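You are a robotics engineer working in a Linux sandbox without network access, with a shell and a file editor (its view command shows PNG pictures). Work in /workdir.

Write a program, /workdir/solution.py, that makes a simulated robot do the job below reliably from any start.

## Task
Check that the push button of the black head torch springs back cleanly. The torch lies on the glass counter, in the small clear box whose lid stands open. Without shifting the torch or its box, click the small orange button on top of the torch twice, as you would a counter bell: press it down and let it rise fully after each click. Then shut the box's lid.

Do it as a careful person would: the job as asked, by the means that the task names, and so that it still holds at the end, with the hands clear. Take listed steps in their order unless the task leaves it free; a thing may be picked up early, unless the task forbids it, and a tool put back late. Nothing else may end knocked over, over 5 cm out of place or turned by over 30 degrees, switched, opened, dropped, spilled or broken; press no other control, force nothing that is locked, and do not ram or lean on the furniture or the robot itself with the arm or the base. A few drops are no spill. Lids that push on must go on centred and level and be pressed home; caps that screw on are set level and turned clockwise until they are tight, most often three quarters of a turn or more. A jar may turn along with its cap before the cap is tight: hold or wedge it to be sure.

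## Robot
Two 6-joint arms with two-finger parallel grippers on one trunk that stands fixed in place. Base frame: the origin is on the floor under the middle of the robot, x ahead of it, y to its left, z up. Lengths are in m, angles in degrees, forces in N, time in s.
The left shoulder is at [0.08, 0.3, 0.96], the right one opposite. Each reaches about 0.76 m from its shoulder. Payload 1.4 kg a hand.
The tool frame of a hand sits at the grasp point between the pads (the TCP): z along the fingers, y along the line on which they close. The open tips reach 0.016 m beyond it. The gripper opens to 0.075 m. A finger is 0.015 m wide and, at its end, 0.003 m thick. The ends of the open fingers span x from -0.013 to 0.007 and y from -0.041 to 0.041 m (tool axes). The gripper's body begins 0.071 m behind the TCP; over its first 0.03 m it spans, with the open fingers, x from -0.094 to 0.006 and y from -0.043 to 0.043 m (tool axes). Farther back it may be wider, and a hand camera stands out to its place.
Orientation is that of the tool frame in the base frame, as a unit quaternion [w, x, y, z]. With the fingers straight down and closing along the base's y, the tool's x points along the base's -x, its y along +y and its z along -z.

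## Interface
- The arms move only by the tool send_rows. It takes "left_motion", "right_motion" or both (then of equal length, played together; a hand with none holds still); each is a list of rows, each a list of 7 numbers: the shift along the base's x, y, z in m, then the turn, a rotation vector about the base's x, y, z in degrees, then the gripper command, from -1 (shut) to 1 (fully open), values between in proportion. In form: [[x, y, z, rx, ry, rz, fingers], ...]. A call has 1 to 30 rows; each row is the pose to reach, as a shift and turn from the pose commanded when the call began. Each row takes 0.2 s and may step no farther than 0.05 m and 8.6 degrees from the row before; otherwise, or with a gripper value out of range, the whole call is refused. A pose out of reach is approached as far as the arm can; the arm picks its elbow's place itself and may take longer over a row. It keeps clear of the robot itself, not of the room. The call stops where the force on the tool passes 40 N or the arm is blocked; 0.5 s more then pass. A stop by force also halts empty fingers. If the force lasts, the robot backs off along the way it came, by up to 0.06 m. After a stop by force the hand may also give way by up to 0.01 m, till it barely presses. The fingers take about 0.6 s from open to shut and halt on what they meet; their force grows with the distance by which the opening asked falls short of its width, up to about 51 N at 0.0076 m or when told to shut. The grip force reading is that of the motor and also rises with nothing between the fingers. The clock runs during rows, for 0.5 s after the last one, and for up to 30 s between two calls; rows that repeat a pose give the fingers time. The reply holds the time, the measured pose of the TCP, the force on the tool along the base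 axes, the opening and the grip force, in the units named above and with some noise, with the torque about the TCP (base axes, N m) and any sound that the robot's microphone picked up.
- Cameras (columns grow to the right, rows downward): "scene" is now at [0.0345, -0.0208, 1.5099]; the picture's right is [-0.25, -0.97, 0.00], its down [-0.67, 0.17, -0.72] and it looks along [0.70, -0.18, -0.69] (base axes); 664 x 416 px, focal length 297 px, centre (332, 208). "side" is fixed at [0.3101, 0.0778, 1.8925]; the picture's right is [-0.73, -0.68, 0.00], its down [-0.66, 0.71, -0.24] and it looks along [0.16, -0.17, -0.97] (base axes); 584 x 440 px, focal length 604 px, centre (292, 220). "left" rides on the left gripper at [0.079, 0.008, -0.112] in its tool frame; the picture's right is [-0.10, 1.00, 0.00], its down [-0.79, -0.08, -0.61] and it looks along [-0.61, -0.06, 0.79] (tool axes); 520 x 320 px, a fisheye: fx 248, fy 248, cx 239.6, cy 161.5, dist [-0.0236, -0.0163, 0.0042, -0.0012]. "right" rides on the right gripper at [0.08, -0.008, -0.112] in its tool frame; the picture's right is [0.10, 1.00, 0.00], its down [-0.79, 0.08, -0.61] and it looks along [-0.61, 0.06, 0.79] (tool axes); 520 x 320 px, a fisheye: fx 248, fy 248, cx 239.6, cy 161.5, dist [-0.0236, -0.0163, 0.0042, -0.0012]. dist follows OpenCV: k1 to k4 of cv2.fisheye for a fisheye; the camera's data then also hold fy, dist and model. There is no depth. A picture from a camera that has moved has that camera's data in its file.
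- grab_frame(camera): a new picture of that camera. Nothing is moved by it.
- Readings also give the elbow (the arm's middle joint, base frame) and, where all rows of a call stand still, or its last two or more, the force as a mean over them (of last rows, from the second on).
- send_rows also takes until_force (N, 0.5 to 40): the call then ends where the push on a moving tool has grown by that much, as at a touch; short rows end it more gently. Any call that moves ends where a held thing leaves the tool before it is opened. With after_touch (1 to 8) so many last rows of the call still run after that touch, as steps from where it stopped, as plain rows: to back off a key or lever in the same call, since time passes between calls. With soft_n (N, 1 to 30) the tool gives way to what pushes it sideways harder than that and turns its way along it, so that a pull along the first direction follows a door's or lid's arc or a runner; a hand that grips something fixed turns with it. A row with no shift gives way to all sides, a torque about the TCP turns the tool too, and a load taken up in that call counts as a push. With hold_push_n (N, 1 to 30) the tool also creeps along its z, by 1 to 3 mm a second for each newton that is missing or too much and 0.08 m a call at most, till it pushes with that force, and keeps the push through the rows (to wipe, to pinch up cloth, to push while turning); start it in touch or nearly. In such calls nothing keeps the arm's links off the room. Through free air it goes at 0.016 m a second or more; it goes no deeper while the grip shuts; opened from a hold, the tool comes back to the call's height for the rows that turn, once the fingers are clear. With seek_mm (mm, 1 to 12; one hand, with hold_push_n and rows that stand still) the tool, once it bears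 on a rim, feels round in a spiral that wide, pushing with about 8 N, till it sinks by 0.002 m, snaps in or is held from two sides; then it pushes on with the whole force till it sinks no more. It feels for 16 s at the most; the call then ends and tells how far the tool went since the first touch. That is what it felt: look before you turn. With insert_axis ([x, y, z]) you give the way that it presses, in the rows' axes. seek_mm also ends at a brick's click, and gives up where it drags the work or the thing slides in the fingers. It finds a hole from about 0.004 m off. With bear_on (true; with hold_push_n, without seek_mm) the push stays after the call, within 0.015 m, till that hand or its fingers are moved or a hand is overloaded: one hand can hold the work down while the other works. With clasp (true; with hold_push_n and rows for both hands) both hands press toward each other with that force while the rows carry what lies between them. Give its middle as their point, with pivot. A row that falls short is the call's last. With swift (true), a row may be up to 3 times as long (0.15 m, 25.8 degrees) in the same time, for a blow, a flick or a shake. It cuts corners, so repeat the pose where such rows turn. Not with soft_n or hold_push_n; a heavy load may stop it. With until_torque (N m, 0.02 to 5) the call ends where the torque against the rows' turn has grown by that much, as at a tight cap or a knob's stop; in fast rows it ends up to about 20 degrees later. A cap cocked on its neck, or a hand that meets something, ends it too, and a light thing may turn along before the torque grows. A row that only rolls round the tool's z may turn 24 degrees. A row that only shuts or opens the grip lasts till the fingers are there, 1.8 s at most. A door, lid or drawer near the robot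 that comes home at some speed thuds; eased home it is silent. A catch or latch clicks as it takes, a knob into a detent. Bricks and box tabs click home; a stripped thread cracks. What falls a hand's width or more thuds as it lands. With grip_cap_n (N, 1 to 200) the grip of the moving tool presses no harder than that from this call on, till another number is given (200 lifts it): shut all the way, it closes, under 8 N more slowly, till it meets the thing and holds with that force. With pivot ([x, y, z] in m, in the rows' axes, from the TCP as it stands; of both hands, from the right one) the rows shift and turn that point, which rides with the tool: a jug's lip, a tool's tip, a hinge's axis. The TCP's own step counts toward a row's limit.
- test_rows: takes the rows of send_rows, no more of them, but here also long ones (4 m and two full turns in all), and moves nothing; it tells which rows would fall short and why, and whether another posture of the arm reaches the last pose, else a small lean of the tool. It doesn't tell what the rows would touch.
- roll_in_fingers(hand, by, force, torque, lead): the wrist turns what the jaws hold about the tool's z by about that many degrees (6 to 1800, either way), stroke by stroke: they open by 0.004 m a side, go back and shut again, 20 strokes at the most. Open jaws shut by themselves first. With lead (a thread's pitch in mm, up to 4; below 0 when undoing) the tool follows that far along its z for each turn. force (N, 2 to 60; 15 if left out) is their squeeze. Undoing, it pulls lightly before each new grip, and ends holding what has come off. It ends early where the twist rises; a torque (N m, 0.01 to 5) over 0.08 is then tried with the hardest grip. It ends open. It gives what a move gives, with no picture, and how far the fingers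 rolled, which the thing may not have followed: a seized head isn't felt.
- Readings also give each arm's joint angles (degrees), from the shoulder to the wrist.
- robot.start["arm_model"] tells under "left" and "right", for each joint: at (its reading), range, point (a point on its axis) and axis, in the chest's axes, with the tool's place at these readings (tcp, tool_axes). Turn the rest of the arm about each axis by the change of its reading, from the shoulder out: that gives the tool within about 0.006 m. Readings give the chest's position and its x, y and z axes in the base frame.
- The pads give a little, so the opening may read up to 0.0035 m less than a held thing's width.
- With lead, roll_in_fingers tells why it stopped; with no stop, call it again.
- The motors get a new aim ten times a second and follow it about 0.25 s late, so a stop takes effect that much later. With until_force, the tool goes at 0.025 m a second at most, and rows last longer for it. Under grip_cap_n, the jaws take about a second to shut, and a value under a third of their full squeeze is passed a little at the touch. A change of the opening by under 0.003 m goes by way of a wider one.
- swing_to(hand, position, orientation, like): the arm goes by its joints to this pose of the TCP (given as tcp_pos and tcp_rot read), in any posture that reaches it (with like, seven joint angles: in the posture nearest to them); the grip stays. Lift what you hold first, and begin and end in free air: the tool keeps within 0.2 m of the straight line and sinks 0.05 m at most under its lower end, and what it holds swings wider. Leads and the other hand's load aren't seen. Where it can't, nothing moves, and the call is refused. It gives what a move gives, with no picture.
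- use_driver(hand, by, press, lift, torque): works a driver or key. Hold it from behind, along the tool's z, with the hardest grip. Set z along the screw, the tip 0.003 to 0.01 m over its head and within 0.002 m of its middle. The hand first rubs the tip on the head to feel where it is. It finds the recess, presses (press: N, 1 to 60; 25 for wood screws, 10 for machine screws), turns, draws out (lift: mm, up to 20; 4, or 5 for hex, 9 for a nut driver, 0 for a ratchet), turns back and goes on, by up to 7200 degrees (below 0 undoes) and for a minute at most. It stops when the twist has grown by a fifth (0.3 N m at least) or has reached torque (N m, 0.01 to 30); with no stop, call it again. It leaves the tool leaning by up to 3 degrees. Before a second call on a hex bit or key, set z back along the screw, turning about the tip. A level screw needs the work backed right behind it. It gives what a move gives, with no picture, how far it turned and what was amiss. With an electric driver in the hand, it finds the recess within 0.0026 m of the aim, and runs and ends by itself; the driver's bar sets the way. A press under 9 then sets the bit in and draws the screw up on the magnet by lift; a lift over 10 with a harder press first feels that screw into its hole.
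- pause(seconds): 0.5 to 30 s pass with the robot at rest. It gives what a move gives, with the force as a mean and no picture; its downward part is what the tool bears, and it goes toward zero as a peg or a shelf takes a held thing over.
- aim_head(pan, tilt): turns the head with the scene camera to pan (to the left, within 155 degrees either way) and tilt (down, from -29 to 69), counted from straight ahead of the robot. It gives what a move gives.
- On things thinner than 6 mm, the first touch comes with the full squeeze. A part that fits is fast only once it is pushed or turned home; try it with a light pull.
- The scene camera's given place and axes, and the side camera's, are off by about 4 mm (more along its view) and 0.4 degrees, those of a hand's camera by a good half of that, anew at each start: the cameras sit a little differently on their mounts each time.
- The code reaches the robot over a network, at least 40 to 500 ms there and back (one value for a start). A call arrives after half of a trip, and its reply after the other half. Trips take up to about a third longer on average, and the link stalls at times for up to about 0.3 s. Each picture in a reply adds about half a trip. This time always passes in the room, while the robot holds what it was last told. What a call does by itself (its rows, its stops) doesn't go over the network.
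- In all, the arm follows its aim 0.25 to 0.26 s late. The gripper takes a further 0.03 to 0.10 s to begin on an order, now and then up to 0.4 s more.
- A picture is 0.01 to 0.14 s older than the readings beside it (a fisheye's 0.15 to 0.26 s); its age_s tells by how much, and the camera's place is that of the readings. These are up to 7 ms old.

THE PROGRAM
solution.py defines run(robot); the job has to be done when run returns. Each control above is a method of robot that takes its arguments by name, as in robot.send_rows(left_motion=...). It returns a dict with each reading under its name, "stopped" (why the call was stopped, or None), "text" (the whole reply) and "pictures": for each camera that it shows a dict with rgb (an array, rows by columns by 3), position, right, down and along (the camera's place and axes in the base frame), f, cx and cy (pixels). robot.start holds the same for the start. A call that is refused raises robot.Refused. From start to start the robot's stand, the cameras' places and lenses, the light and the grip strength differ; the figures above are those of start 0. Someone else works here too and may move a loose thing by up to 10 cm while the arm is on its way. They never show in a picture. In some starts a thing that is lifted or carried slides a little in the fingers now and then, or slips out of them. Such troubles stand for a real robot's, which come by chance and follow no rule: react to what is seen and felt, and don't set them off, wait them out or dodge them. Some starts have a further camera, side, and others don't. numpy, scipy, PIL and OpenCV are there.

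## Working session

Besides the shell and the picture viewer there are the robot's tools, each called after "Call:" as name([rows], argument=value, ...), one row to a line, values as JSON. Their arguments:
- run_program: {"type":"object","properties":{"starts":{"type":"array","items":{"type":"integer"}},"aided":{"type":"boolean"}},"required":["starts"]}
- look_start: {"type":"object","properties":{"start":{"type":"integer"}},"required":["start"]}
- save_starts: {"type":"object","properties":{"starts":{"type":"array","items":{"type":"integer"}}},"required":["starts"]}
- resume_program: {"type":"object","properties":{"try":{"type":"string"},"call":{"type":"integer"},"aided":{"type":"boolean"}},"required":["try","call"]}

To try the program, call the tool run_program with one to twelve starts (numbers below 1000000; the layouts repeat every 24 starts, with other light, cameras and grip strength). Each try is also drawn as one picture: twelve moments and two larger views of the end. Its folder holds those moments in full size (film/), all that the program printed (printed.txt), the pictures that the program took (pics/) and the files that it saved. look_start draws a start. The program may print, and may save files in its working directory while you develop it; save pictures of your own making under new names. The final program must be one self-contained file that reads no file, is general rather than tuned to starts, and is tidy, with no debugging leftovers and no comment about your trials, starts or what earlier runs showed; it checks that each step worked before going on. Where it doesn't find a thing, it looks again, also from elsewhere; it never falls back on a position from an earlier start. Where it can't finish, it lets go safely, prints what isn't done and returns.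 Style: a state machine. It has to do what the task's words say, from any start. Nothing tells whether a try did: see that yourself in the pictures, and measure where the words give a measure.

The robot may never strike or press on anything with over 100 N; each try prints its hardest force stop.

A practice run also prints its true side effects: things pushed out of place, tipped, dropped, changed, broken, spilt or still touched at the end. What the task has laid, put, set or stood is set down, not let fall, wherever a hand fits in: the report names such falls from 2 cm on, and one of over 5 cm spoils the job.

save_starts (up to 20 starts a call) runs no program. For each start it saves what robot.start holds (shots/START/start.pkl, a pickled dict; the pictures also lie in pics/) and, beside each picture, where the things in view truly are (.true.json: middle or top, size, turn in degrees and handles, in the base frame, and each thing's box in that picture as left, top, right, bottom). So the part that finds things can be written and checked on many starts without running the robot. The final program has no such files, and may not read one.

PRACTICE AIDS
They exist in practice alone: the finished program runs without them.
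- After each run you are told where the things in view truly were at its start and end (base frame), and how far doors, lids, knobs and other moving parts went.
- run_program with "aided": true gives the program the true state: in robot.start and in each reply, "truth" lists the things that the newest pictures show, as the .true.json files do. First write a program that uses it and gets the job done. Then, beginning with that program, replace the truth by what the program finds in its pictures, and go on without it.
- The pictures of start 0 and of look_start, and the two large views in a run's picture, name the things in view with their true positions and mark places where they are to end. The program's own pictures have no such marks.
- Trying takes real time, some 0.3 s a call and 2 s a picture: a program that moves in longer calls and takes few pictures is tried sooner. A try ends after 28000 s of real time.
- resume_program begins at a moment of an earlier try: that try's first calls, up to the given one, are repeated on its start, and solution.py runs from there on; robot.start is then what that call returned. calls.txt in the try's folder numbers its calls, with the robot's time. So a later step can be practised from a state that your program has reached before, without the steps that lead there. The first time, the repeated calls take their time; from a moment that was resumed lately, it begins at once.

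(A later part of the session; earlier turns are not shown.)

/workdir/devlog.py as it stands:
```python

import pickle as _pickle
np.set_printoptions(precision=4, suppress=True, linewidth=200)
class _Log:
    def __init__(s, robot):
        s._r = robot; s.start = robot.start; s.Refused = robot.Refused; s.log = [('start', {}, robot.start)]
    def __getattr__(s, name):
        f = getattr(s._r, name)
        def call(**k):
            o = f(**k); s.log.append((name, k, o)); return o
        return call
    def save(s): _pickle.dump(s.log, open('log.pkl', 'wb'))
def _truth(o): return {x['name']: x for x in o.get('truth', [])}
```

```bash
cd /workdir; ls; cat build.sh; wc -l src/*; cat src/1_base.py src/2_torch.py
```

```text
__pycache__
build.sh
crop.py
devlog.py
devwrap.py
exp1.py
exp10.py
exp11.py
exp2.py
exp3.py
exp4.py
exp5.py
exp6.py
exp7.py
exp8.py
exp9.py
final.py
fing.py
fit.py
ident.py
kin.py
lamp.py
lamp2.py
lib_dev.py
mont.py
ov.py
pics
plan3.py
plan5.py
plan6.py
reach.py
runs
shape.json
shots
solution.py
src
start0
summ.py
t_cal.py
t_hand.py
t_holes.py
t_lab.py
t_lab2.py
t_none.py
t_scene.py
tq.py
v
cat src/1_base.py src/2_torch.py src/3_lid.py src/4_arm.py src/5_job.py > final.py
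if [ "$1" = dev ]; then cat final.py devlog.py devwrap.py > solution.py; else cp final.py solution.py; fi
python3 -m py_compile solution.py
  136 src/1_base.py
  163 src/2_torch.py
   33 src/3_lid.py
  190 src/4_arm.py
  219 src/5_job.py
  741 total
"""Click the head torch's button twice, then shut the lid of its box.

The left hand finds the torch with its own camera, lines its shut fingertips up
over the button and presses straight down. The right hand then pushes the lid
along its arc until the catch takes.
"""
from dataclasses import dataclass

import cv2
import numpy as np
from scipy.ndimage import gaussian_filter, map_coordinates, maximum_filter, minimum_filter
from scipy.optimize import least_squares
from scipy.spatial.transform import Rotation

UP = np.array([0.0, 0.0, 1.0])
COUNTER_HEIGHT = 0.90           # first guess only; the hand camera measures it

# Torch frame: origin on top of the button, x along the barrel to the lamp.
BUTTON_HEIGHT = 0.041           # over the counter
BUTTON_RADIUS = 0.00385
BARREL_Z = -0.0181
TORCH_NOD = 1.2                 # degrees by which it rests lamp down
HINGE = np.array([0.007, -0.049, 0.005])
LID_OPEN = 105                  # degrees
LID_DEPTH = 0.014

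# Tool frame: the shut fingers end in a chisel edge along x.
TIP = np.array([0.0, 0.0, 0.016])
TIP_HALF_THICKNESS = 0.0018
FINGER_OUTLINE = np.array([(0.0065, side * y, z) for side in (-1, 1)    # with a margin
                           for y, z in ((0.0035, 0.0185), (0.0085, -0.012), (0.024, -0.05))])
SCREW_HOLES = np.array([(0.0062, 0.0006 + y, -0.082) for y in (-0.0191, 0, 0.0191)])


class Trouble(Exception):
    """A step cannot be finished."""


# ---------------------------------------------------------------- geometry

def turn(axis, degrees):
    return Rotation.from_euler(axis, degrees, degrees=True).as_matrix()


def from_rotvec(degrees):
    return Rotation.from_rotvec(degrees, degrees=True).as_matrix()


def to_rotvec(matrix):
    return Rotation.from_matrix(matrix).as_rotvec(degrees=True)


def bearing(vector):
    return float(np.degrees(np.arctan2(vector[1], vector[0])))


def hand_axes(heading, lean, roll):
    """Tool axes with the fingers leaning from straight down toward heading."""
    return turn("z", heading) @ turn("y", 180 - lean) @ turn("z", roll)


class View:
    """One picture with its camera model."""

    def __init__(self, picture):
        self.rgb = np.asarray(picture["rgb"], np.float32)
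        self.position = np.array(picture["position"], float)
        self.axes = np.array([picture[k] for k in ("right", "down", "along")], float)
        self.focal = np.array([picture["f"], picture.get("fy", picture["f"])])
        self.centre = np.array([picture["cx"], picture["cy"]])
        self.fisheye = picture.get("dist") if picture.get("model") == "fisheye" else None
        self.grey = gaussian_filter(self.rgb.mean(axis=2), 0.6)
        self.warmth = gaussian_filter(self.rgb[..., 0] - self.rgb[..., 2], 0.6)
        self.hidden = np.zeros(self.grey.shape, np.uint8)

    def _stretch(self, angle):
        return 1 + sum(k * angle ** (2 * i + 2) for i, k in enumerate(self.fisheye))

    def project(self, points):
        local = (np.asarray(points) - self.position) @ self.axes.T
        across, depth = local[..., :2], local[..., 2:]
        if self.fisheye is None:
            return self.centre + self.focal * across / np.maximum(depth, 1e-6)
        radius = np.maximum(np.linalg.norm(across, axis=-1, keepdims=True), 1e-9)
        angle = np.arctan2(radius, depth)
        return self.centre + self.focal * across / radius * angle * self._stretch(angle)

    def ray(self, pixel):
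        across = (np.asarray(pixel, float) - self.centre) / self.focal
        radius = max(np.linalg.norm(across), 1e-9)
        angle = np.arctan(radius)
        if self.fisheye is not None:
            for _ in range(8):
                angle = radius / self._stretch(angle)
        return np.append(across / radius * np.sin(angle), np.cos(angle)) @ self.axes

    def shows(self, pixels):
        height, width = self.grey.shape
        inside = np.all((pixels > 2) & (pixels < (width - 3, height - 3)), axis=-1)
        return inside & (sample(self.hidden, pixels, order=0) == 0)


def sample(image, pixels, order=1):
    return map_coordinates(image, [pixels[..., 1], pixels[..., 0]], order=order, mode="nearest")


def centroid(image, pixel, radius):
    """The middle of the bright spot at this pixel."""
    offsets = np.mgrid[-12:13, -12:13].reshape(2, -1).T
    offsets = offsets[np.linalg.norm(offsets, axis=1) <= radius]
    for _ in range(3):
        values = sample(image, pixel + offsets)
        weights = np.clip(values - 0.4 * values.max(), 1e-9, None)
        pixel = pixel + weights @ offsets / weights.sum()
    return pixel


def find_edges(image, pixels, normals, reach):
    """Offset along each normal to the nearest strong rise, and its steepness."""
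    offsets = np.arange(-reach - 1, reach + 1.01, 0.25)
    lines = pixels[:, None] + offsets[None, :, None] * normals[:, None]
    sideways = (normals[:, ::-1] * (-1, 1))[:, None]
    values = np.mean([sample(image, lines + k * sideways) for k in (-0.7, 0, 0.7)], axis=0)
    slopes, offsets = (values[:, 8:] - values[:, :-8]) / 2, offsets[4:-4]
    best = np.argmax(slopes * np.exp(-0.5 * (offsets / reach) ** 2), axis=1)
    peaks = slopes[np.arange(len(pixels)), best]
    weights = np.clip(slopes - 0.6 * peaks[:, None], 0, None)
    weights *= np.abs(offsets[None] - offsets[best, None]) < 1.3
    found = (weights * offsets).sum(axis=1) / np.maximum(weights.sum(axis=1), 1e-9)
    return found, peaks * ((best > 0) & (best < len(offsets) - 1))


def robust(errors, scale):
    return np.sign(errors) * scale * np.sqrt(np.log1p((errors / scale) ** 2))


# ---------------------------------------------------------------- seeing the torch

def torch_parts():
    """The torch as convex point clouds: back plate, barrel, lamp, button."""
    angles = np.linspace(0, 2 * np.pi, 48, endpoint=False)
    cos, sin, one = np.cos(angles), np.sin(angles), np.ones(48)

    def rings(*sections):
        return np.vstack([np.c_[x * one, r * cos, BARREL_Z + r * sin] for x, r in sections])

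    steps, rounding = (-1, -0.4, 0.4, 1), 0.0037
    outward = np.array([(x, y, z) for x in steps for y in steps for z in steps])
    outward /= np.linalg.norm(outward, axis=1, keepdims=True)
    core = np.array([0.006, 0.025, 0.0189]) - rounding
    plate = (-0.01895, 0, BARREL_Z) + np.sign(outward) * core + outward * rounding
    barrel = rings((-0.0129, 0.0145), (0.0133, 0.0145))
    lamp = rings((0.0133, 0.0145), (0.0293, 0.0185), (0.0379, 0.0183))
    button = np.vstack([np.c_[BUTTON_RADIUS * cos, BUTTON_RADIUS * sin, z * one]
                        for z in (0, -0.003)])
    return [part @ turn("y", TORCH_NOD).T for part in (plate, barrel, lamp, button)]


TORCH_PARTS = torch_parts()


@dataclass
class Pose:
    """Where a thing is seen, and how well its model matches the picture."""
    origin: np.ndarray
    axes: np.ndarray
    match: float = 0.0

    def place(self, points):
        return np.asarray(points) @ self.axes.T + self.origin

    def varied(self, change):
        """Turned by change[:3] degrees and shifted by change[3:] millimetres."""
        return Pose(self.origin + change[3:] * 1e-3, from_rotvec(change[:3]) @ self.axes)

    @property
    def yaw(self):
        return bearing(self.axes[:, 0])


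def torch_outline(view, pose):
    """Model points on the torch's outline, their normals, and which are the button's."""
    hulls = []
    for part in TORCH_PARTS:
        pixels = view.project(pose.place(part))
        order = cv2.convexHull(pixels.astype(np.float32), returnPoints=False).ravel()
        corners = pixels[order]
        sides = np.roll(corners, -1, axis=0) - corners
        lengths = np.maximum(np.linalg.norm(sides, axis=1), 1e-9)
        hulls.append((part[order], corners, lengths, sides[:, ::-1] * (1, -1) / lengths[:, None]))
    pieces = []
    for index, (points, _, lengths, normals) in enumerate(hulls):
        is_button = index == len(hulls) - 1
        run = np.append(0, np.cumsum(lengths))
        marks = np.linspace(0, run[-1], 40 if is_button else 90, endpoint=False)
        side = np.searchsorted(run, marks, side="right") - 1
        share = ((marks - run[side]) / lengths[side])[:, None]
        spots = points[side] * (1 - share) + np.roll(points, -1, axis=0)[side] * share
        pixels = view.project(pose.place(spots))
        keep = view.shows(pixels)
        if is_button:
            keep &= spots[:, 2] > -0.002
        else:
            for other, (_, corners, _, walls) in enumerate(hulls):
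                if other != index:
                    keep &= ((pixels[:, None] - corners) * walls).sum(axis=2).max(axis=1) > 1
        pieces.append((spots[keep], normals[side][keep], np.full(keep.sum(), is_button)))
    return [np.concatenate(column) for column in zip(*pieces)]


def torch_edges(view, pose, reach):
    """The outline, with the edge pixels found near it and their weights."""
    points, normals, on_button = torch_outline(view, pose)
    pixels = view.project(pose.place(points))
    body = find_edges(view.grey, pixels, normals, reach)
    button = find_edges(-view.warmth, pixels, normals, min(reach, 3))
    offsets, steepness = np.where(on_button, button, body)
    weights = np.clip((steepness - 2) / 6, 0, 1)
    return points, normals, on_button, pixels + offsets[:, None] * normals, weights


def fit_torch(view, guess):
    """Pull the model's outline onto the picture's edges."""
    size = view.focal[0] * 0.05 / np.linalg.norm(guess.origin - view.position)
    # The head camera is well calibrated but far; a hand camera is near but askew.
    slack = np.array([5, 5, 20, 50, 50, 30] if view.fisheye is not None else [0.1, 0.1, 20, 50, 50, 1])
    change = np.zeros(6)
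    for reach in np.maximum(size * np.array([0.08, 0.05, 0.035, 0.02, 0.02]), 1.5):
        points, normals, on_button, found, weights = torch_edges(view, guess.varied(change), reach)
        if len(points) < 60:
            return Pose(guess.origin, guess.axes)
        if reach > 0.03 * size:
            weights = weights * (points[:, 2] > BARREL_Z - 0.006)   # the box's rim crosses lower down

        def errors(trial):
            return ((view.project(guess.varied(trial).place(points)) - found) * normals).sum(axis=1)

        change = least_squares(
            lambda trial: np.append(weights * robust(errors(trial), reach / 5), 0.5 * trial / slack),
            change, method="lm").x
    pose = guess.varied(change)
    pose.match = float(np.mean(((np.abs(errors(change)) < 0.6) & (weights > 0.3))[~on_button]))
    return pose


def orange_spots(view):
    """Places on the buttons' level at which a small orange spot has a dark surround."""
    red, green, blue = np.moveaxis(view.rgb, 2, 0)
    orange = gaussian_filter(np.clip(np.minimum(red - green, 3 * (green - blue) + 10), 0, None), 1.0)
    peaks = (orange == maximum_filter(orange, 9)) & (orange > 12) & (view.hidden == 0)
    circle = np.array([(np.cos(a), np.sin(a)) for a in np.arange(24) * np.pi / 12])
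    spots = []
    for pixel in np.argwhere(peaks)[:, ::-1]:
        ray = view.ray(pixel)
        distance = (COUNTER_HEIGHT + BUTTON_HEIGHT - view.position[2]) / min(ray[2], -1e-6)
        if not 0.08 < distance < 1.2:
            continue
        radius = view.focal[0] * BUTTON_RADIUS / distance
        ring = pixel + circle * (2 * radius + 1.5)
        peak = orange[pixel[1], pixel[0]]
        if np.percentile(sample(orange, ring), 80) > 0.35 * peak:
            continue
        ray = view.ray(centroid(orange, pixel, 2 * radius + 1))
        darkness = np.percentile(sample(view.grey, ring), 40)
        spots.append((peak / (darkness + 10), view.position + ray * distance))
    return [place for _, place in sorted(spots, key=lambda spot: -spot[0])[:4]]


def outline_contrast(view, pose):
    """How much brighter the picture is just outside the outline than inside."""
    points, normals, on_button = torch_outline(view, pose)
    if len(points) < 60:
        return -1.0
    pixels = view.project(pose.place(points))[~on_button]
    step = normals[~on_button] * view.focal[0] * 0.004 / np.linalg.norm(pose.origin - view.position)
    outside, inside = sample(view.grey, pixels + step), sample(view.grey, pixels - step)
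    return float(np.mean((outside - inside) / (outside + inside + 10)))


def find_torch(view, expected=None):
    """The torch's pose in this picture, or None."""
    if expected is not None:
        pose = fit_torch(view, expected)
        if pose.match > 0.8:
            return pose
    fits = [] if expected is None else [pose]
    scales = (0.93, 1.0, 1.07) if view.fisheye is not None else (1.0,)
    for spot in orange_spots(view):
        guesses = [Pose(view.position + (spot - view.position) * scale, turn("z", yaw))
                   for yaw in range(0, 360, 10) for scale in scales]
        guesses.sort(key=lambda guess: -outline_contrast(view, guess))
        fits += [fit_torch(view, guess) for guess in guesses[:3]]
        if max(fit.match for fit in fits) > 0.8:
            break
    best = max(fits, key=lambda fit: fit.match, default=None)
    least = 0.65 if view.fisheye is not None else 0.5
    return best if best is not None and best.match > least else None
```

```bash
cd /workdir; cat src/3_lid.py src/4_arm.py
```

```text
# ---------------------------------------------------------------- seeing the lamp and the lid

def lamp_glow(view, torch):
    """Brightness of the box wall where the beam falls, against the whole picture's."""
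    wall = np.array([(0.053, y, z) for y in np.linspace(-0.014, 0.014, 15)
                     for z in np.linspace(-0.03, -0.004, 14)])
    pixels = view.project(torch.place(wall))
    return float(np.percentile(sample(view.grey, pixels), 92) / np.median(view.grey))


def on_lid(angle, points):
    """Torch-frame places of lid points given as (along the hinge, out from it, above the rim)."""
    return HINGE + np.asarray(points) @ turn("x", angle).T


def lid_angle(view, torch):
    """How far the lid stands open, by the red card on it; None if no such card lies over the box."""
    corners = np.array([(-0.026, 0.007), (0.039, 0.007), (0.039, 0.093), (-0.026, 0.093)])
    ends = np.roll(corners, -1, axis=0)
    border = np.linspace(corners, ends, 14)[1:-1]
    outward = (ends - corners)[:, ::-1] * (1, -1)
    outward /= np.linalg.norm(outward, axis=1, keepdims=True)

    def contrast(angle):
        inside, outside = (
            sample(view.warmth, view.project(torch.place(on_lid(angle, np.insert(
                border + outward * step, 2, LID_DEPTH, axis=2))))) for step in (-0.004, 0.004))
        return np.mean(inside - outside)

    angle = max(range(0, 62, 2), key=contrast)
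    return angle if contrast(angle) > 25 else None


# ---------------------------------------------------------------- the arms

JOINTS = [0, 1, 3, 4, 5, 6]     # the third of the seven listed joints is a dummy
SWIVEL, SHOULDER, ELBOW, WRIST_PITCH, WRIST_YAW, WRIST_ROLL = range(6)
JOINT_STIFFNESS = np.array([80.0, 80.0, 80.0, 18.0, 18.0, 18.0])    # N m / rad
SHOULDER_FRICTION = 0.7         # degrees by which the aim must lead for it to move
OVER_LID = 0.135                # height over the button at which a hand clears the open lid


class Arm:
    """One arm: its kinematics, its latest readings and its moves."""

    def __init__(self, robot, side):
        model = robot.start["arm_model"][side]
        chest = np.array(robot.start["chest position"])
        self.robot, self.side, self.reading = robot, side, robot.start
        self.model_joints = np.array(model["at"])[JOINTS]
        self.limits = np.array(model["range"])[JOINTS]
        self.pivots = np.array(model["point"])[JOINTS] + chest
        self.hinges = np.array(model["axis"])[JOINTS]
        self.hinges /= np.linalg.norm(self.hinges, axis=1, keepdims=True)
        self.model_tool = Pose(np.array(model["tcp"]) + chest, np.array(model["tool_axes"]).T)
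        self.camera = View(robot.start["pictures"][side])
        self.camera_axes = self.camera.axes @ self.tool.axes
        self.camera_place = (self.camera.position - self.tool.origin) @ self.tool.axes
        self.camera_shift = np.zeros(3)
        self.calibrated = False
        self.pictures = [self.camera.grey]
        self.aim = self.joints
        self.home = None
        self.heard_click = False

    @property
    def joints(self):
        return np.array(self.reading[self.side + "_joint angles"])[JOINTS]

    @property
    def tool(self):
        w, x, y, z = self.reading[self.side + "_tcp_rot"]
        return Pose(np.array(self.reading[self.side + "_tcp_pos"]),
                    Rotation.from_quat([x, y, z, w]).as_matrix())

    @property
    def tip(self):
        return self.tool.place(TIP)

    def forward(self, joints):
        """The tool's pose at these joint angles, and the Jacobian of its tip (per radian)."""
        link, pivots, hinges = Pose(np.zeros(3), np.eye(3)), [], []
        for pivot, hinge, angle in zip(self.pivots, self.hinges, joints - self.model_joints):
            pivots.append(link.place(pivot))
            hinges.append(link.axes @ hinge)
            swing = from_rotvec(hinge * angle)
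            link = Pose(link.place(pivot - swing @ pivot), link.axes @ swing)
        tool = Pose(link.place(self.model_tool.origin), link.axes @ self.model_tool.axes)
        return tool, np.hstack([np.cross(hinges, tool.place(TIP) - pivots), hinges]).T

    def inverse(self, tip, axes):
        """The joint angles that bring the fingertips nearest to this pose."""
        joints = self.model_joints.copy()
        weight = np.array([1, 1, 1, 0.2, 0.2, 0.2])
        for _ in range(40):
            tool, jacobian = self.forward(joints)
            error = np.append(tip - tool.place(TIP), np.radians(to_rotvec(axes @ tool.axes.T))) * weight
            if np.linalg.norm(error) < 1e-5:
                break
            jacobian = jacobian * weight[:, None]
            step = jacobian.T @ np.linalg.solve(jacobian @ jacobian.T + 1e-5 * np.eye(6), error)
            joints += np.degrees(step) * min(1, 0.3 / np.abs(step).max())
        return joints

    def reaches(self, tip, axes):
        """Whether this fingertip pose leaves the joints room to spare."""
        joints = self.inverse(tip, axes)
        return (np.linalg.norm(self.forward(joints)[0].place(TIP) - tip) < 1e-3 and joints[ELBOW] > 35
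                and np.all((joints > self.limits[:, 0] + 4) & (joints < self.limits[:, 1] - 4)))

    def follow(self, path, pace=0.025, rest=2):
        """Lead the joints through these aims, at pace metres a row, with the fingers shut."""
        aims = [self.aim]
        for aim in path:
            before, after = self.forward(aims[-1])[0], self.forward(aim)[0]
            rows = np.ceil(max(np.linalg.norm(after.origin - before.origin) / pace,
                               np.linalg.norm(to_rotvec(after.axes @ before.axes.T)) / 6,
                               np.abs(aim - aims[-1]).max() / 6, 1))
            aims += list(np.linspace(aims[-1], aim, int(rows) + 1)[1:])
        aims += [aims[-1]] * rest
        for first in range(1, len(aims), 30):
            start, batch = self.forward(self.aim)[0], aims[first:first + 30]
            rows = [[*(pose.origin - start.origin).tolist(),
                     *to_rotvec(pose.axes @ start.axes.T).tolist(), -1.0]
                    for pose, _ in map(self.forward, batch)]
            self.reading = self.robot.send_rows(**{self.side + "_motion": rows})
            self.heard_click |= "click" in str(self.reading.get("heard"))
            self.aim = batch[-1]
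            lag = np.linalg.norm(self.forward(self.aim)[0].place(TIP) - self.tip)
            if self.reading["stopped"] or lag > 0.06:
                self.aim = self.joints
                raise Trouble(f"the {self.side} hand was held up: {self.reading['stopped'] or 'it lags'}")

    def posture(self, tips, heading, least_lean):
        """The most upright hand axes that reach all these places, the camera toward the robot."""
        for lean in range(least_lean, 66, 3):
            axes = hand_axes(heading, lean, -90 if self.side == "left" else 90)
            if all(self.reaches(tip, axes) for tip in tips):
                return axes
        raise Trouble(f"the box is out of the {self.side} hand's reach")

    def go(self, tips, axes, pace=0.025, rest=2):
        """Lead the fingertips through these places."""
        self.follow([self.inverse(tip, axes) for tip in tips], pace, rest)

    def sinking(self):
        """Metres by which the fingertips sink for a radian of each joint."""
        return -self.forward(self.joints)[1][2]

    def shoulder_aim(self, height):
        """An aim that raises the fingertips by this much from the shoulder alone."""
        aim = self.aim.copy()
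        aim[SHOULDER] = (self.joints[SHOULDER] - np.degrees(height / self.sinking()[SHOULDER])
                         - np.sign(height) * SHOULDER_FRICTION)
        return aim

    def rise(self, level):
        """Lift the fingertips to this height, if they are lower."""
        if self.tip[2] < level - 0.01:
            self.follow([self.shoulder_aim(level - self.tip[2])])

    def leave_rest(self):
        """Lift the hand straight up over the counter's level, the first time it is needed."""
        if self.home is None:
            heights = np.arange(0, COUNTER_HEIGHT + 0.1 - self.tip[2], 0.03)
            self.go([self.tip + UP * height for height in heights], self.tool.axes, pace=0.035)
            self.home = self.aim

    def withdraw(self):
        """Lift the hand over the open lid's height and take it back to the robot's side."""
        if self.home is not None and not np.allclose(self.aim, self.home):
            self.rise(COUNTER_HEIGHT + BUTTON_HEIGHT + OVER_LID)
            self.follow([self.home], pace=0.035)

    def creep(self, offset):
        """Shift the fingertips finely from the wrist, feeding it until friction lets it go."""
        wrist = [WRIST_PITCH, WRIST_YAW]
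        goal = self.tip + offset
        for _ in range(8):
            levers = np.radians(self.forward(self.joints)[1][:2, wrist])
            wanted = np.linalg.solve(levers, (goal - self.tip)[:2])
            due = np.abs(wanted) * np.linalg.norm(levers, axis=0) > 0.0006
            if not due.any():
                break
            aim = self.aim.copy()
            aim[wrist] += due * np.sign(wanted) * np.maximum(np.abs(wanted), 0.25)
            self.follow([aim], pace=0.005, rest=1)

    def look(self):
        """A new picture of the hand camera, with the fingers masked out."""
        view = View(self.robot.grab_frame(camera=self.side)["pictures"][self.side])
        self.pictures.append(view.grey)
        fingers = self.camera_view(FINGER_OUTLINE, self.camera_shift)
        cv2.fillConvexPoly(view.hidden, cv2.convexHull(fingers.round().astype(np.int32)), 1)
        view.hidden[int(fingers[:, 1].max()):] = 1
        return view

    def camera_view(self, points, shift):
        """Pixels of tool-frame points in this hand's camera, shifted on its mount."""
        local = (points - self.camera_place - shift) @ self.camera_axes.T
        return self.camera.project(self.camera.position + local @ self.camera.axes)

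    def calibrate(self):
        """Find how the camera sits on its mount from the gripper's screw holes."""
        y, x = np.mgrid[-4:5, -6:7]
        blend = gaussian_filter(np.mean(self.pictures, axis=0), (0.5, 1.0))
        surround = minimum_filter(blend, footprint=np.abs(np.hypot(x / 5.5, y / 3.5) - 1) < 0.15)
        dents = np.clip(surround - blend, 0, None)
        shifts = np.mgrid[-10:10:0.5, -8:8:0.4, -10:10:0.4].reshape(3, -1, 1).transpose(1, 2, 0) * 1e-3
        trials = self.camera_view(SCREW_HOLES, shifts)
        nearest = trials[np.sqrt(sample(dents, trials, order=0)).sum(axis=1).argmax()]
        holes = np.array([centroid(dents, pixel, 3) for pixel in nearest])
        fit = least_squares(lambda shift: (self.camera_view(SCREW_HOLES, shift * 1e-3) - holes).ravel(),
                            np.zeros(3), method="lm")
        if sample(dents, holes).min() > 1 and np.abs(fit.fun).max() < 2:
            self.camera_shift, self.calibrated = fit.x * 1e-3, True

    def tool_in(self, view):
        """The tool's pose where this picture's camera places it."""
        axes = view.axes.T @ self.camera_axes
        return Pose(view.position - axes @ (self.camera_place + self.camera_shift), axes)
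```

```bash
cd /workdir; cat src/5_job.py; cat devlog.py devwrap.py exp11.py
```

```text
# ---------------------------------------------------------------- the job

CLICKS = 2
HOVER = 0.011                   # gap over the button at which the fingertips are lined up
PRESS_STEP, PRESS_MOST = 0.7, 6.0   # N
PUSH_RADIUS = 0.07              # how far out from the hinge the lid is pushed
HEAD_AIMS = ((0, 48), (-25, 42), (25, 42), (0, 60))     # pan, tilt
MOST_SETBACKS = 8


class Job:
    """The state machine: each state is a method that returns the next one, or None at the end."""

    def __init__(self, robot):
        self.robot = robot
        self.left, self.right = Arm(robot, "left"), Arm(robot, "right")
        self.camera = "scene"       # the overview camera that last showed the torch
        self.overview = None        # the torch as that camera places it
        self.torch = None           # the torch as the working arm's readings place it
        self.sighting = None        # the torch as that arm's camera places it
        self.edge = None            # the fingertips' lower edge in the torch's frame
        self.glow = None
        self.dark_glow = None
        self.lit = False
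        self.clicks = 0
        self.latched = False
        self.lid_shut = False
        self.setbacks = 0

    def run(self):
        state = self.survey
        while state is not None:
            try:
                state = state()
            except (Trouble, self.robot.Refused) as trouble:
                print(f"{state.__name__}: {trouble}")
                self.setbacks += 1
                state = self.survey if self.setbacks < MOST_SETBACKS else None
        self.finish()

    def finish(self):
        """Take the hands clear and tell what is left undone."""
        for arm in (self.left, self.right):
            try:
                arm.withdraw()
            except (Trouble, self.robot.Refused) as trouble:
                print(f"Not done: the {arm.side} hand is not clear ({trouble}).")
        if self.clicks != CLICKS:
            print(f"Not done: the button was clicked {self.clicks} times, not {CLICKS}.")
        if not self.lid_shut:
            print("Not done: the lid is not shut.")
        elif self.clicks == CLICKS:
            print("Done: the button was clicked twice and the lid is shut.")

    def setback(self, reason, state):
        """Count a step that did not work, and go on with this state."""
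        self.setbacks += 1
        print(reason)
        return state if self.setbacks < MOST_SETBACKS else None

    def overview_picture(self):
        return View(self.robot.grab_frame(camera=self.camera)["pictures"][self.camera])

    def overview_pictures(self):
        """Pictures of the counter from one outlook after another."""
        yield self.overview_picture()
        self.camera = "scene"
        for pan, tilt in HEAD_AIMS:
            self.robot.aim_head(pan=pan, tilt=tilt)
            yield self.overview_picture()
        if "side" in self.robot.start["pictures"]:
            self.camera = "side"
            yield self.overview_picture()

    def sight(self, arm):
        """Measure with its own camera where a hand stands over the torch."""
        view = arm.look()
        if not arm.calibrated:
            arm.calibrate()
        self.sighting = find_torch(view, self.sighting)
        if self.sighting is None:
            raise Trouble(f"the {arm.side} hand's camera does not show the torch")
        tool = arm.tool_in(view)
        lower = -np.sign(tool.axes[2, 1]) * np.array([0, TIP_HALF_THICKNESS, 0])
        self.edge = (tool.place(TIP + lower) - self.sighting.origin) @ self.sighting.axes
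        level = turn("z", self.sighting.yaw)
        self.torch = Pose(arm.tip - level @ self.edge, level)
        self.glow = lamp_glow(view, self.sighting)

    def survey(self):
        """With the hands out of the way, find the torch on the counter."""
        self.left.withdraw()
        self.right.withdraw()
        self.overview = next(filter(None, map(find_torch, self.overview_pictures())), None)
        if self.overview is None:
            raise Trouble("no camera shows the torch")
        self.torch, self.sighting = self.overview, None
        return self.approach if self.clicks < CLICKS else self.reach_lid

    def approach(self):
        """Bring the left hand down over the button in stages, looking after each."""
        arm = self.left
        arm.leave_rest()
        for height, leeway in ((OVER_LID - 0.01, 0.04), (0.06, 0.02), (0.025, 0.012)):
            tip = self.torch.place(UP * height)
            # At these headings the camera stays clear of the lid, the fingers of the back plate.
            heading = self.torch.yaw + np.clip(bearing((tip - arm.pivots[SWIVEL]) @ self.torch.axes), -50, -30)
            arm.go([tip], arm.posture([tip], heading, 20), pace=0.025 if height > 0.05 else 0.012)
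            self.sight(arm)
            if np.linalg.norm(self.edge[:2]) > leeway:
                arm.rise(self.torch.origin[2] + OVER_LID)
                return self.setback("The torch is not where it was seen before.", self.approach)
        return self.line_up

    def line_up(self):
        """Centre the fingertips a little over the button."""
        arm = self.left
        for _ in range(8):
            off_centre = np.linalg.norm(self.edge[:2])
            if off_centre > 0.015:
                raise Trouble("the torch has moved")
            if not 0.005 < self.edge[2] < 0.018:
                arm.follow([arm.shoulder_aim(HOVER - self.edge[2])], pace=0.008)
            elif off_centre > 0.0012:
                arm.creep(-self.torch.axes @ self.edge)
            else:
                return self.press
            self.sight(arm)
        raise Trouble("the fingertips do not settle over the button")

    def press(self):
        """Lower the hand from the shoulder, then add force in small steps until the button clicks."""
        arm = self.left
        if self.dark_glow is None:
            self.dark_glow = self.glow
        arm.heard_click = False
        hover = arm.joints
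        aim = hover.copy()
        aim[SHOULDER] = arm.shoulder_aim(-self.edge[2])[SHOULDER]
        step = np.degrees(arm.sinking() * PRESS_STEP / JOINT_STIFFNESS)
        for _ in np.arange(0, PRESS_MOST, PRESS_STEP):
            arm.follow([aim], pace=0.005, rest=1)
            gap = arm.tip[2] - self.torch.origin[2]
            if arm.heard_click or gap < -0.006:
                break
            # Once the tips bear, the other joints must share the load, or they give and drag the torch.
            aim = aim + step * (1 if gap < 0 else np.eye(6)[SHOULDER])
        lifted = arm.shoulder_aim(HOVER + 0.004)
        hover[SHOULDER] = lifted[SHOULDER]
        arm.follow([lifted, lifted, lifted, hover], pace=0.04)
        return self.check_click

    def check_click(self):
        """Count the click by its sound or by the lamp's change, with the finger clear of the button."""
        arm = self.left
        self.clicks += arm.heard_click
        self.sight(arm)
        if self.edge[2] < 0.003:
            arm.follow([arm.shoulder_aim(HOVER)])
            self.sight(arm)
        was_lit, self.lit = self.lit, self.glow > 1.25 * self.dark_glow
        if not arm.heard_click:
            if self.lit == was_lit:
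                return self.setback("The button did not click.", self.line_up)
            self.clicks += 1
        return self.line_up if self.clicks < CLICKS else self.survey

    def lid_path(self, angles, above):
        return [self.torch.place(on_lid(angle, (0, PUSH_RADIUS, above))) for angle in angles]

    def behind_lid(self):
        return self.torch.place((HINGE[0], -0.14, OVER_LID))

    def pushing_axes(self):
        """Hand axes that lean away from the open lid, so that only the fingertips touch it."""
        tips = [self.torch.place(UP * OVER_LID), self.behind_lid(), *self.lid_path((LID_OPEN, 50, 0), 0)]
        return self.right.posture(tips, self.torch.yaw + 45, 50)

    def reach_lid(self):
        """Sight the torch from the right hand, and make sure from behind the lid that it is still there."""
        arm, axes = self.right, self.pushing_axes()
        arm.leave_rest()
        arm.go([self.behind_lid() + UP * 0.01, self.torch.place(UP * (OVER_LID + 0.01))], axes)
        self.sight(arm)
        arm.go([self.behind_lid()], axes)
        now = find_torch(self.overview_picture(), self.overview)
        if now is None or np.linalg.norm(now.origin - self.overview.origin) > 0.008:
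            raise Trouble("the box is no longer seen in its place")
        return self.push_lid

    def push_lid(self):
        """Lead the lid along its arc, then ease it down until its catch clicks."""
        arm, axes = self.right, self.pushing_axes()
        arm.heard_click = False
        arm.go([self.behind_lid(), *self.lid_path([LID_OPEN], LID_DEPTH + 0.03)], axes, pace=0.02, rest=0)
        arc = self.lid_path(np.linspace(LID_OPEN, 14, 14), LID_DEPTH)
        arm.go(self.lid_path([LID_OPEN], LID_DEPTH + 0.015) + arc, axes, pace=0.009, rest=1)
        shut = self.lid_path([0], LID_DEPTH)[0]
        for height in np.arange(0.012, -0.031, -0.005):
            if arm.heard_click:
                break
            arm.go([shut + UP * height], axes, pace=0.003, rest=1)
        self.latched |= arm.heard_click
        arm.withdraw()
        return self.check_lid

    def check_lid(self):
        """The catch must have clicked, and the lid's card must be seen lying level."""
        angle = lid_angle(self.overview_picture(), self.overview)
        if angle is None:
            raise Trouble("the lid is not seen over the box")
        if angle > 8 or not self.latched:
            return self.setback("The lid has not latched.", self.push_lid)
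        self.lid_shut = True
        return None


def run(robot):
    Job(robot).run()

import pickle as _pickle
np.set_printoptions(precision=4, suppress=True, linewidth=200)
class _Log:
    def __init__(s, robot):
        s._r = robot; s.start = robot.start; s.Refused = robot.Refused; s.log = [('start', {}, robot.start)]
    def __getattr__(s, name):
        f = getattr(s._r, name)
        def call(**k):
            o = f(**k); s.log.append((name, k, o)); return o
        return call
    def save(s): _pickle.dump(s.log, open('log.pkl', 'wb'))
def _truth(o): return {x['name']: x for x in o.get('truth', [])}

_say = print
_lines = []
def print(*a): _lines.append(' '.join(map(str, a)))

_real_run = run
_sight = Job.sight
def _sight2(self, arm):
    try: _sight(self, arm)
    finally:
        t = _truth(self.robot.log[-1][2])
        if self.sighting: print('  sight', arm.side, 'm%.2f' % self.sighting.match, 'edge', (self.edge*1e3).round(1), 'torch', (self.torch.origin*1e3).round(1), 'yaw%.1f' % self.torch.yaw, 'glow%.2f' % self.glow, (arm.camera_shift*1e3).round(1), t.get('head torch', {}).get('centre', ''))
Job.sight = _sight2
_follow = Arm.follow
def _follow2(self, path, pace=0.025, rest=2):
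    _follow(self, path, pace, rest)
    t = _truth(self.reading)
    print('      move', len(self.robot.log)-1, self.side[0], 't%.1f' % self.reading['clock'], (self.tip*1e3).round(1), (self.aim-self.joints).round(1), self.reading.get('heard', ''), t.get('torch button', {}).get('now', ''), t.get('head torch', {}).get('centre', ''), t.get('torch box lid', {}).get('now', ''))
Arm.follow = _follow2
_lid_angle = lid_angle
def lid_angle(v, t):
    a = _lid_angle(v, t); print('  lid angle', a); return a
def _named(name):
    f = getattr(Job, name)
    def g(self):
        print(name.upper()); return f(self)
    g.__name__ = name; setattr(Job, name, g)
for _n in 'survey approach line_up press check_click reach_lid push_lid check_lid'.split(): _named(_n)
def run(robot):
    r = _Log(robot)
    try: _real_run(r)
    finally:
        r.save(); open('log.txt','w').write('\n'.join(_lines)+'\n'); _say('\n'.join(l for l in _lines if not l.startswith(' ') and not l.isupper() and not l.startswith('TAP')))

def _press(self):
    arm=self.left
    if not hasattr(self,'n'): self.n=0
    down,F=[(25,4.5),(6,4)][self.n]; self.n+=1
    hover=arm.joints
    touch=hover.copy(); touch[SHOULDER]=arm.shoulder_aim(-self.edge[2]-.001)[SHOULDER]
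    pressed=touch+np.degrees(arm.sinking()*F/JOINT_STIFFNESS)
    lifted=hover.copy(); lifted[SHOULDER]=arm.shoulder_aim(max(HOVER+.006-self.edge[2],.001))[SHOULDER]
    g0=self.glow; e0=self.edge.copy(); t0=self.torch.origin
    arm.follow([touch,pressed],pace=down*1e-3,rest=1); h=str(arm.reading.get('heard')); b=_truth(arm.reading).get('torch button',{}).get('now')
    self.sight(arm); g1=self.glow; e1=self.edge.copy(); t1=self.torch.origin
    arm.follow([lifted],pace=.045); h+='/'+str(arm.reading.get('heard'))
    self.sight(arm)
    print('Tap',down,F,h,b,'glow %.1f %.1f'%(g1,self.glow),'edge',(e0*1e3).round(1),(e1*1e3).round(1),(self.edge*1e3).round(1))
    return self.line_up if self.n<2 and 'click' not in h else None
_press.__name__='press'
Job.press=_press
```

```bash
cd /workdir; cat t_none.py; ls runs | tail -40; python3 t_none.py 016 017 018 | head -100
```

```text
import pickle,glob,numpy as np,sys
rows=[]
for run in sorted(sum([glob.glob('runs/%s*'%a) for a in sys.argv[1:]],[])):
    log=pickle.load(open(run+'/log.pkl','rb'))
    S=[(i,k,o) for i,(n,k,o) in enumerate(log) if n=='send_rows' and 'left_motion' in k]
    last=None;out=[]
    for j,(i,k,o) in enumerate(S):
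        t={x['name']:x for x in o.get('truth',[])}; b=t.get('torch button',{}).get('now',0) or 0
        if b>.0012 or o.get('heard'):
            dur=len(k['left_motion'])*.2+.5
            c='C' if o.get('heard') else 'N'
            if last: out.append('%s(%.1f,%d)'%(c,o['clock']-last[1],j-last[0])); rows.append((o['clock']-last[1],j-last[0],c,last[2]))
            else: out.append(c)
            last=(j,o['clock'],c)
    print(run[5:],' '.join(out))
009_start0
010_start0
011_start1
011_start2
011_start9
012_start1
012_start9
013_start1
013_start9
014_start1
015_start0
015_start1
015_start12
015_start16
015_start17
015_start2
015_start4
015_start6
016_start12
016_start16
016_start17
016_start2
017_start0
017_start1
017_start10
017_start13
017_start16
017_start3
017_start4
017_start5
017_start6
017_start7
017_start8
017_start9
018_start12
018_start13
018_start16
018_start17
018_start21
018_start7
016_start12 C N(3.2,2) C(16.1,13) C(7.8,3) C(6.3,2) N(3.3,2) C(8.7,4) C(5.2,2)
016_start16 C C(4.4,3) C(4.6,2) C(7.1,2) C(6.5,2) C(7.0,5) C(7.0,2) C(13.9,10)
016_start17 C N(4.1,2) C(10.5,6) C(7.6,2) N(7.3,2) C(8.8,5) C(7.6,2) C(8.8,4)
016_start2 C C(15.8,11) C(9.6,5) C(7.9,2) C(7.3,2) C(4.2,2) C(12.6,5) C(6.2,2)
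017_start0 C
017_start1 C C(11.6,5) C(12.8,6) C(14.3,9) C(10.6,6) C(4.4,2) C(13.5,8) C(11.0,5)
017_start10 C C(17.3,8) C(8.1,4) C(13.2,7) C(8.9,4) C(10.2,5) C(5.6,2) C(15.7,9)
017_start13 C C(7.8,5) C(23.3,15) C(7.4,5) C(3.4,2)
017_start16 C C(17.0,12) N(3.8,2) C(4.3,2) C(3.7,2) N(4.0,2)
017_start3 C C(8.7,2)
017_start4 C C(9.6,4) C(16.2,6) C(12.7,7) N(7.5,4)
017_start5 C C(6.1,3) C(10.8,8) C(14.1,9) N(4.9,3) C(8.1,5) C(7.8,6)
017_start6 C
017_start7 C N(4.8,2) C(10.0,7) C(4.0,2) C(10.3,7) N(3.8,2) C(10.2,7) N(3.6,2)
017_start8 C C(18.4,11) C(23.5,15) C(18.1,11) C(11.1,6)
017_start9 C C(7.1,4) C(5.1,3) C(43.1,35) C(12.9,10) C(4.2,2) C(108.6,32)
018_start12 C
018_start13 C
018_start16 C
018_start17 C
018_start21 C
018_start7 C
```

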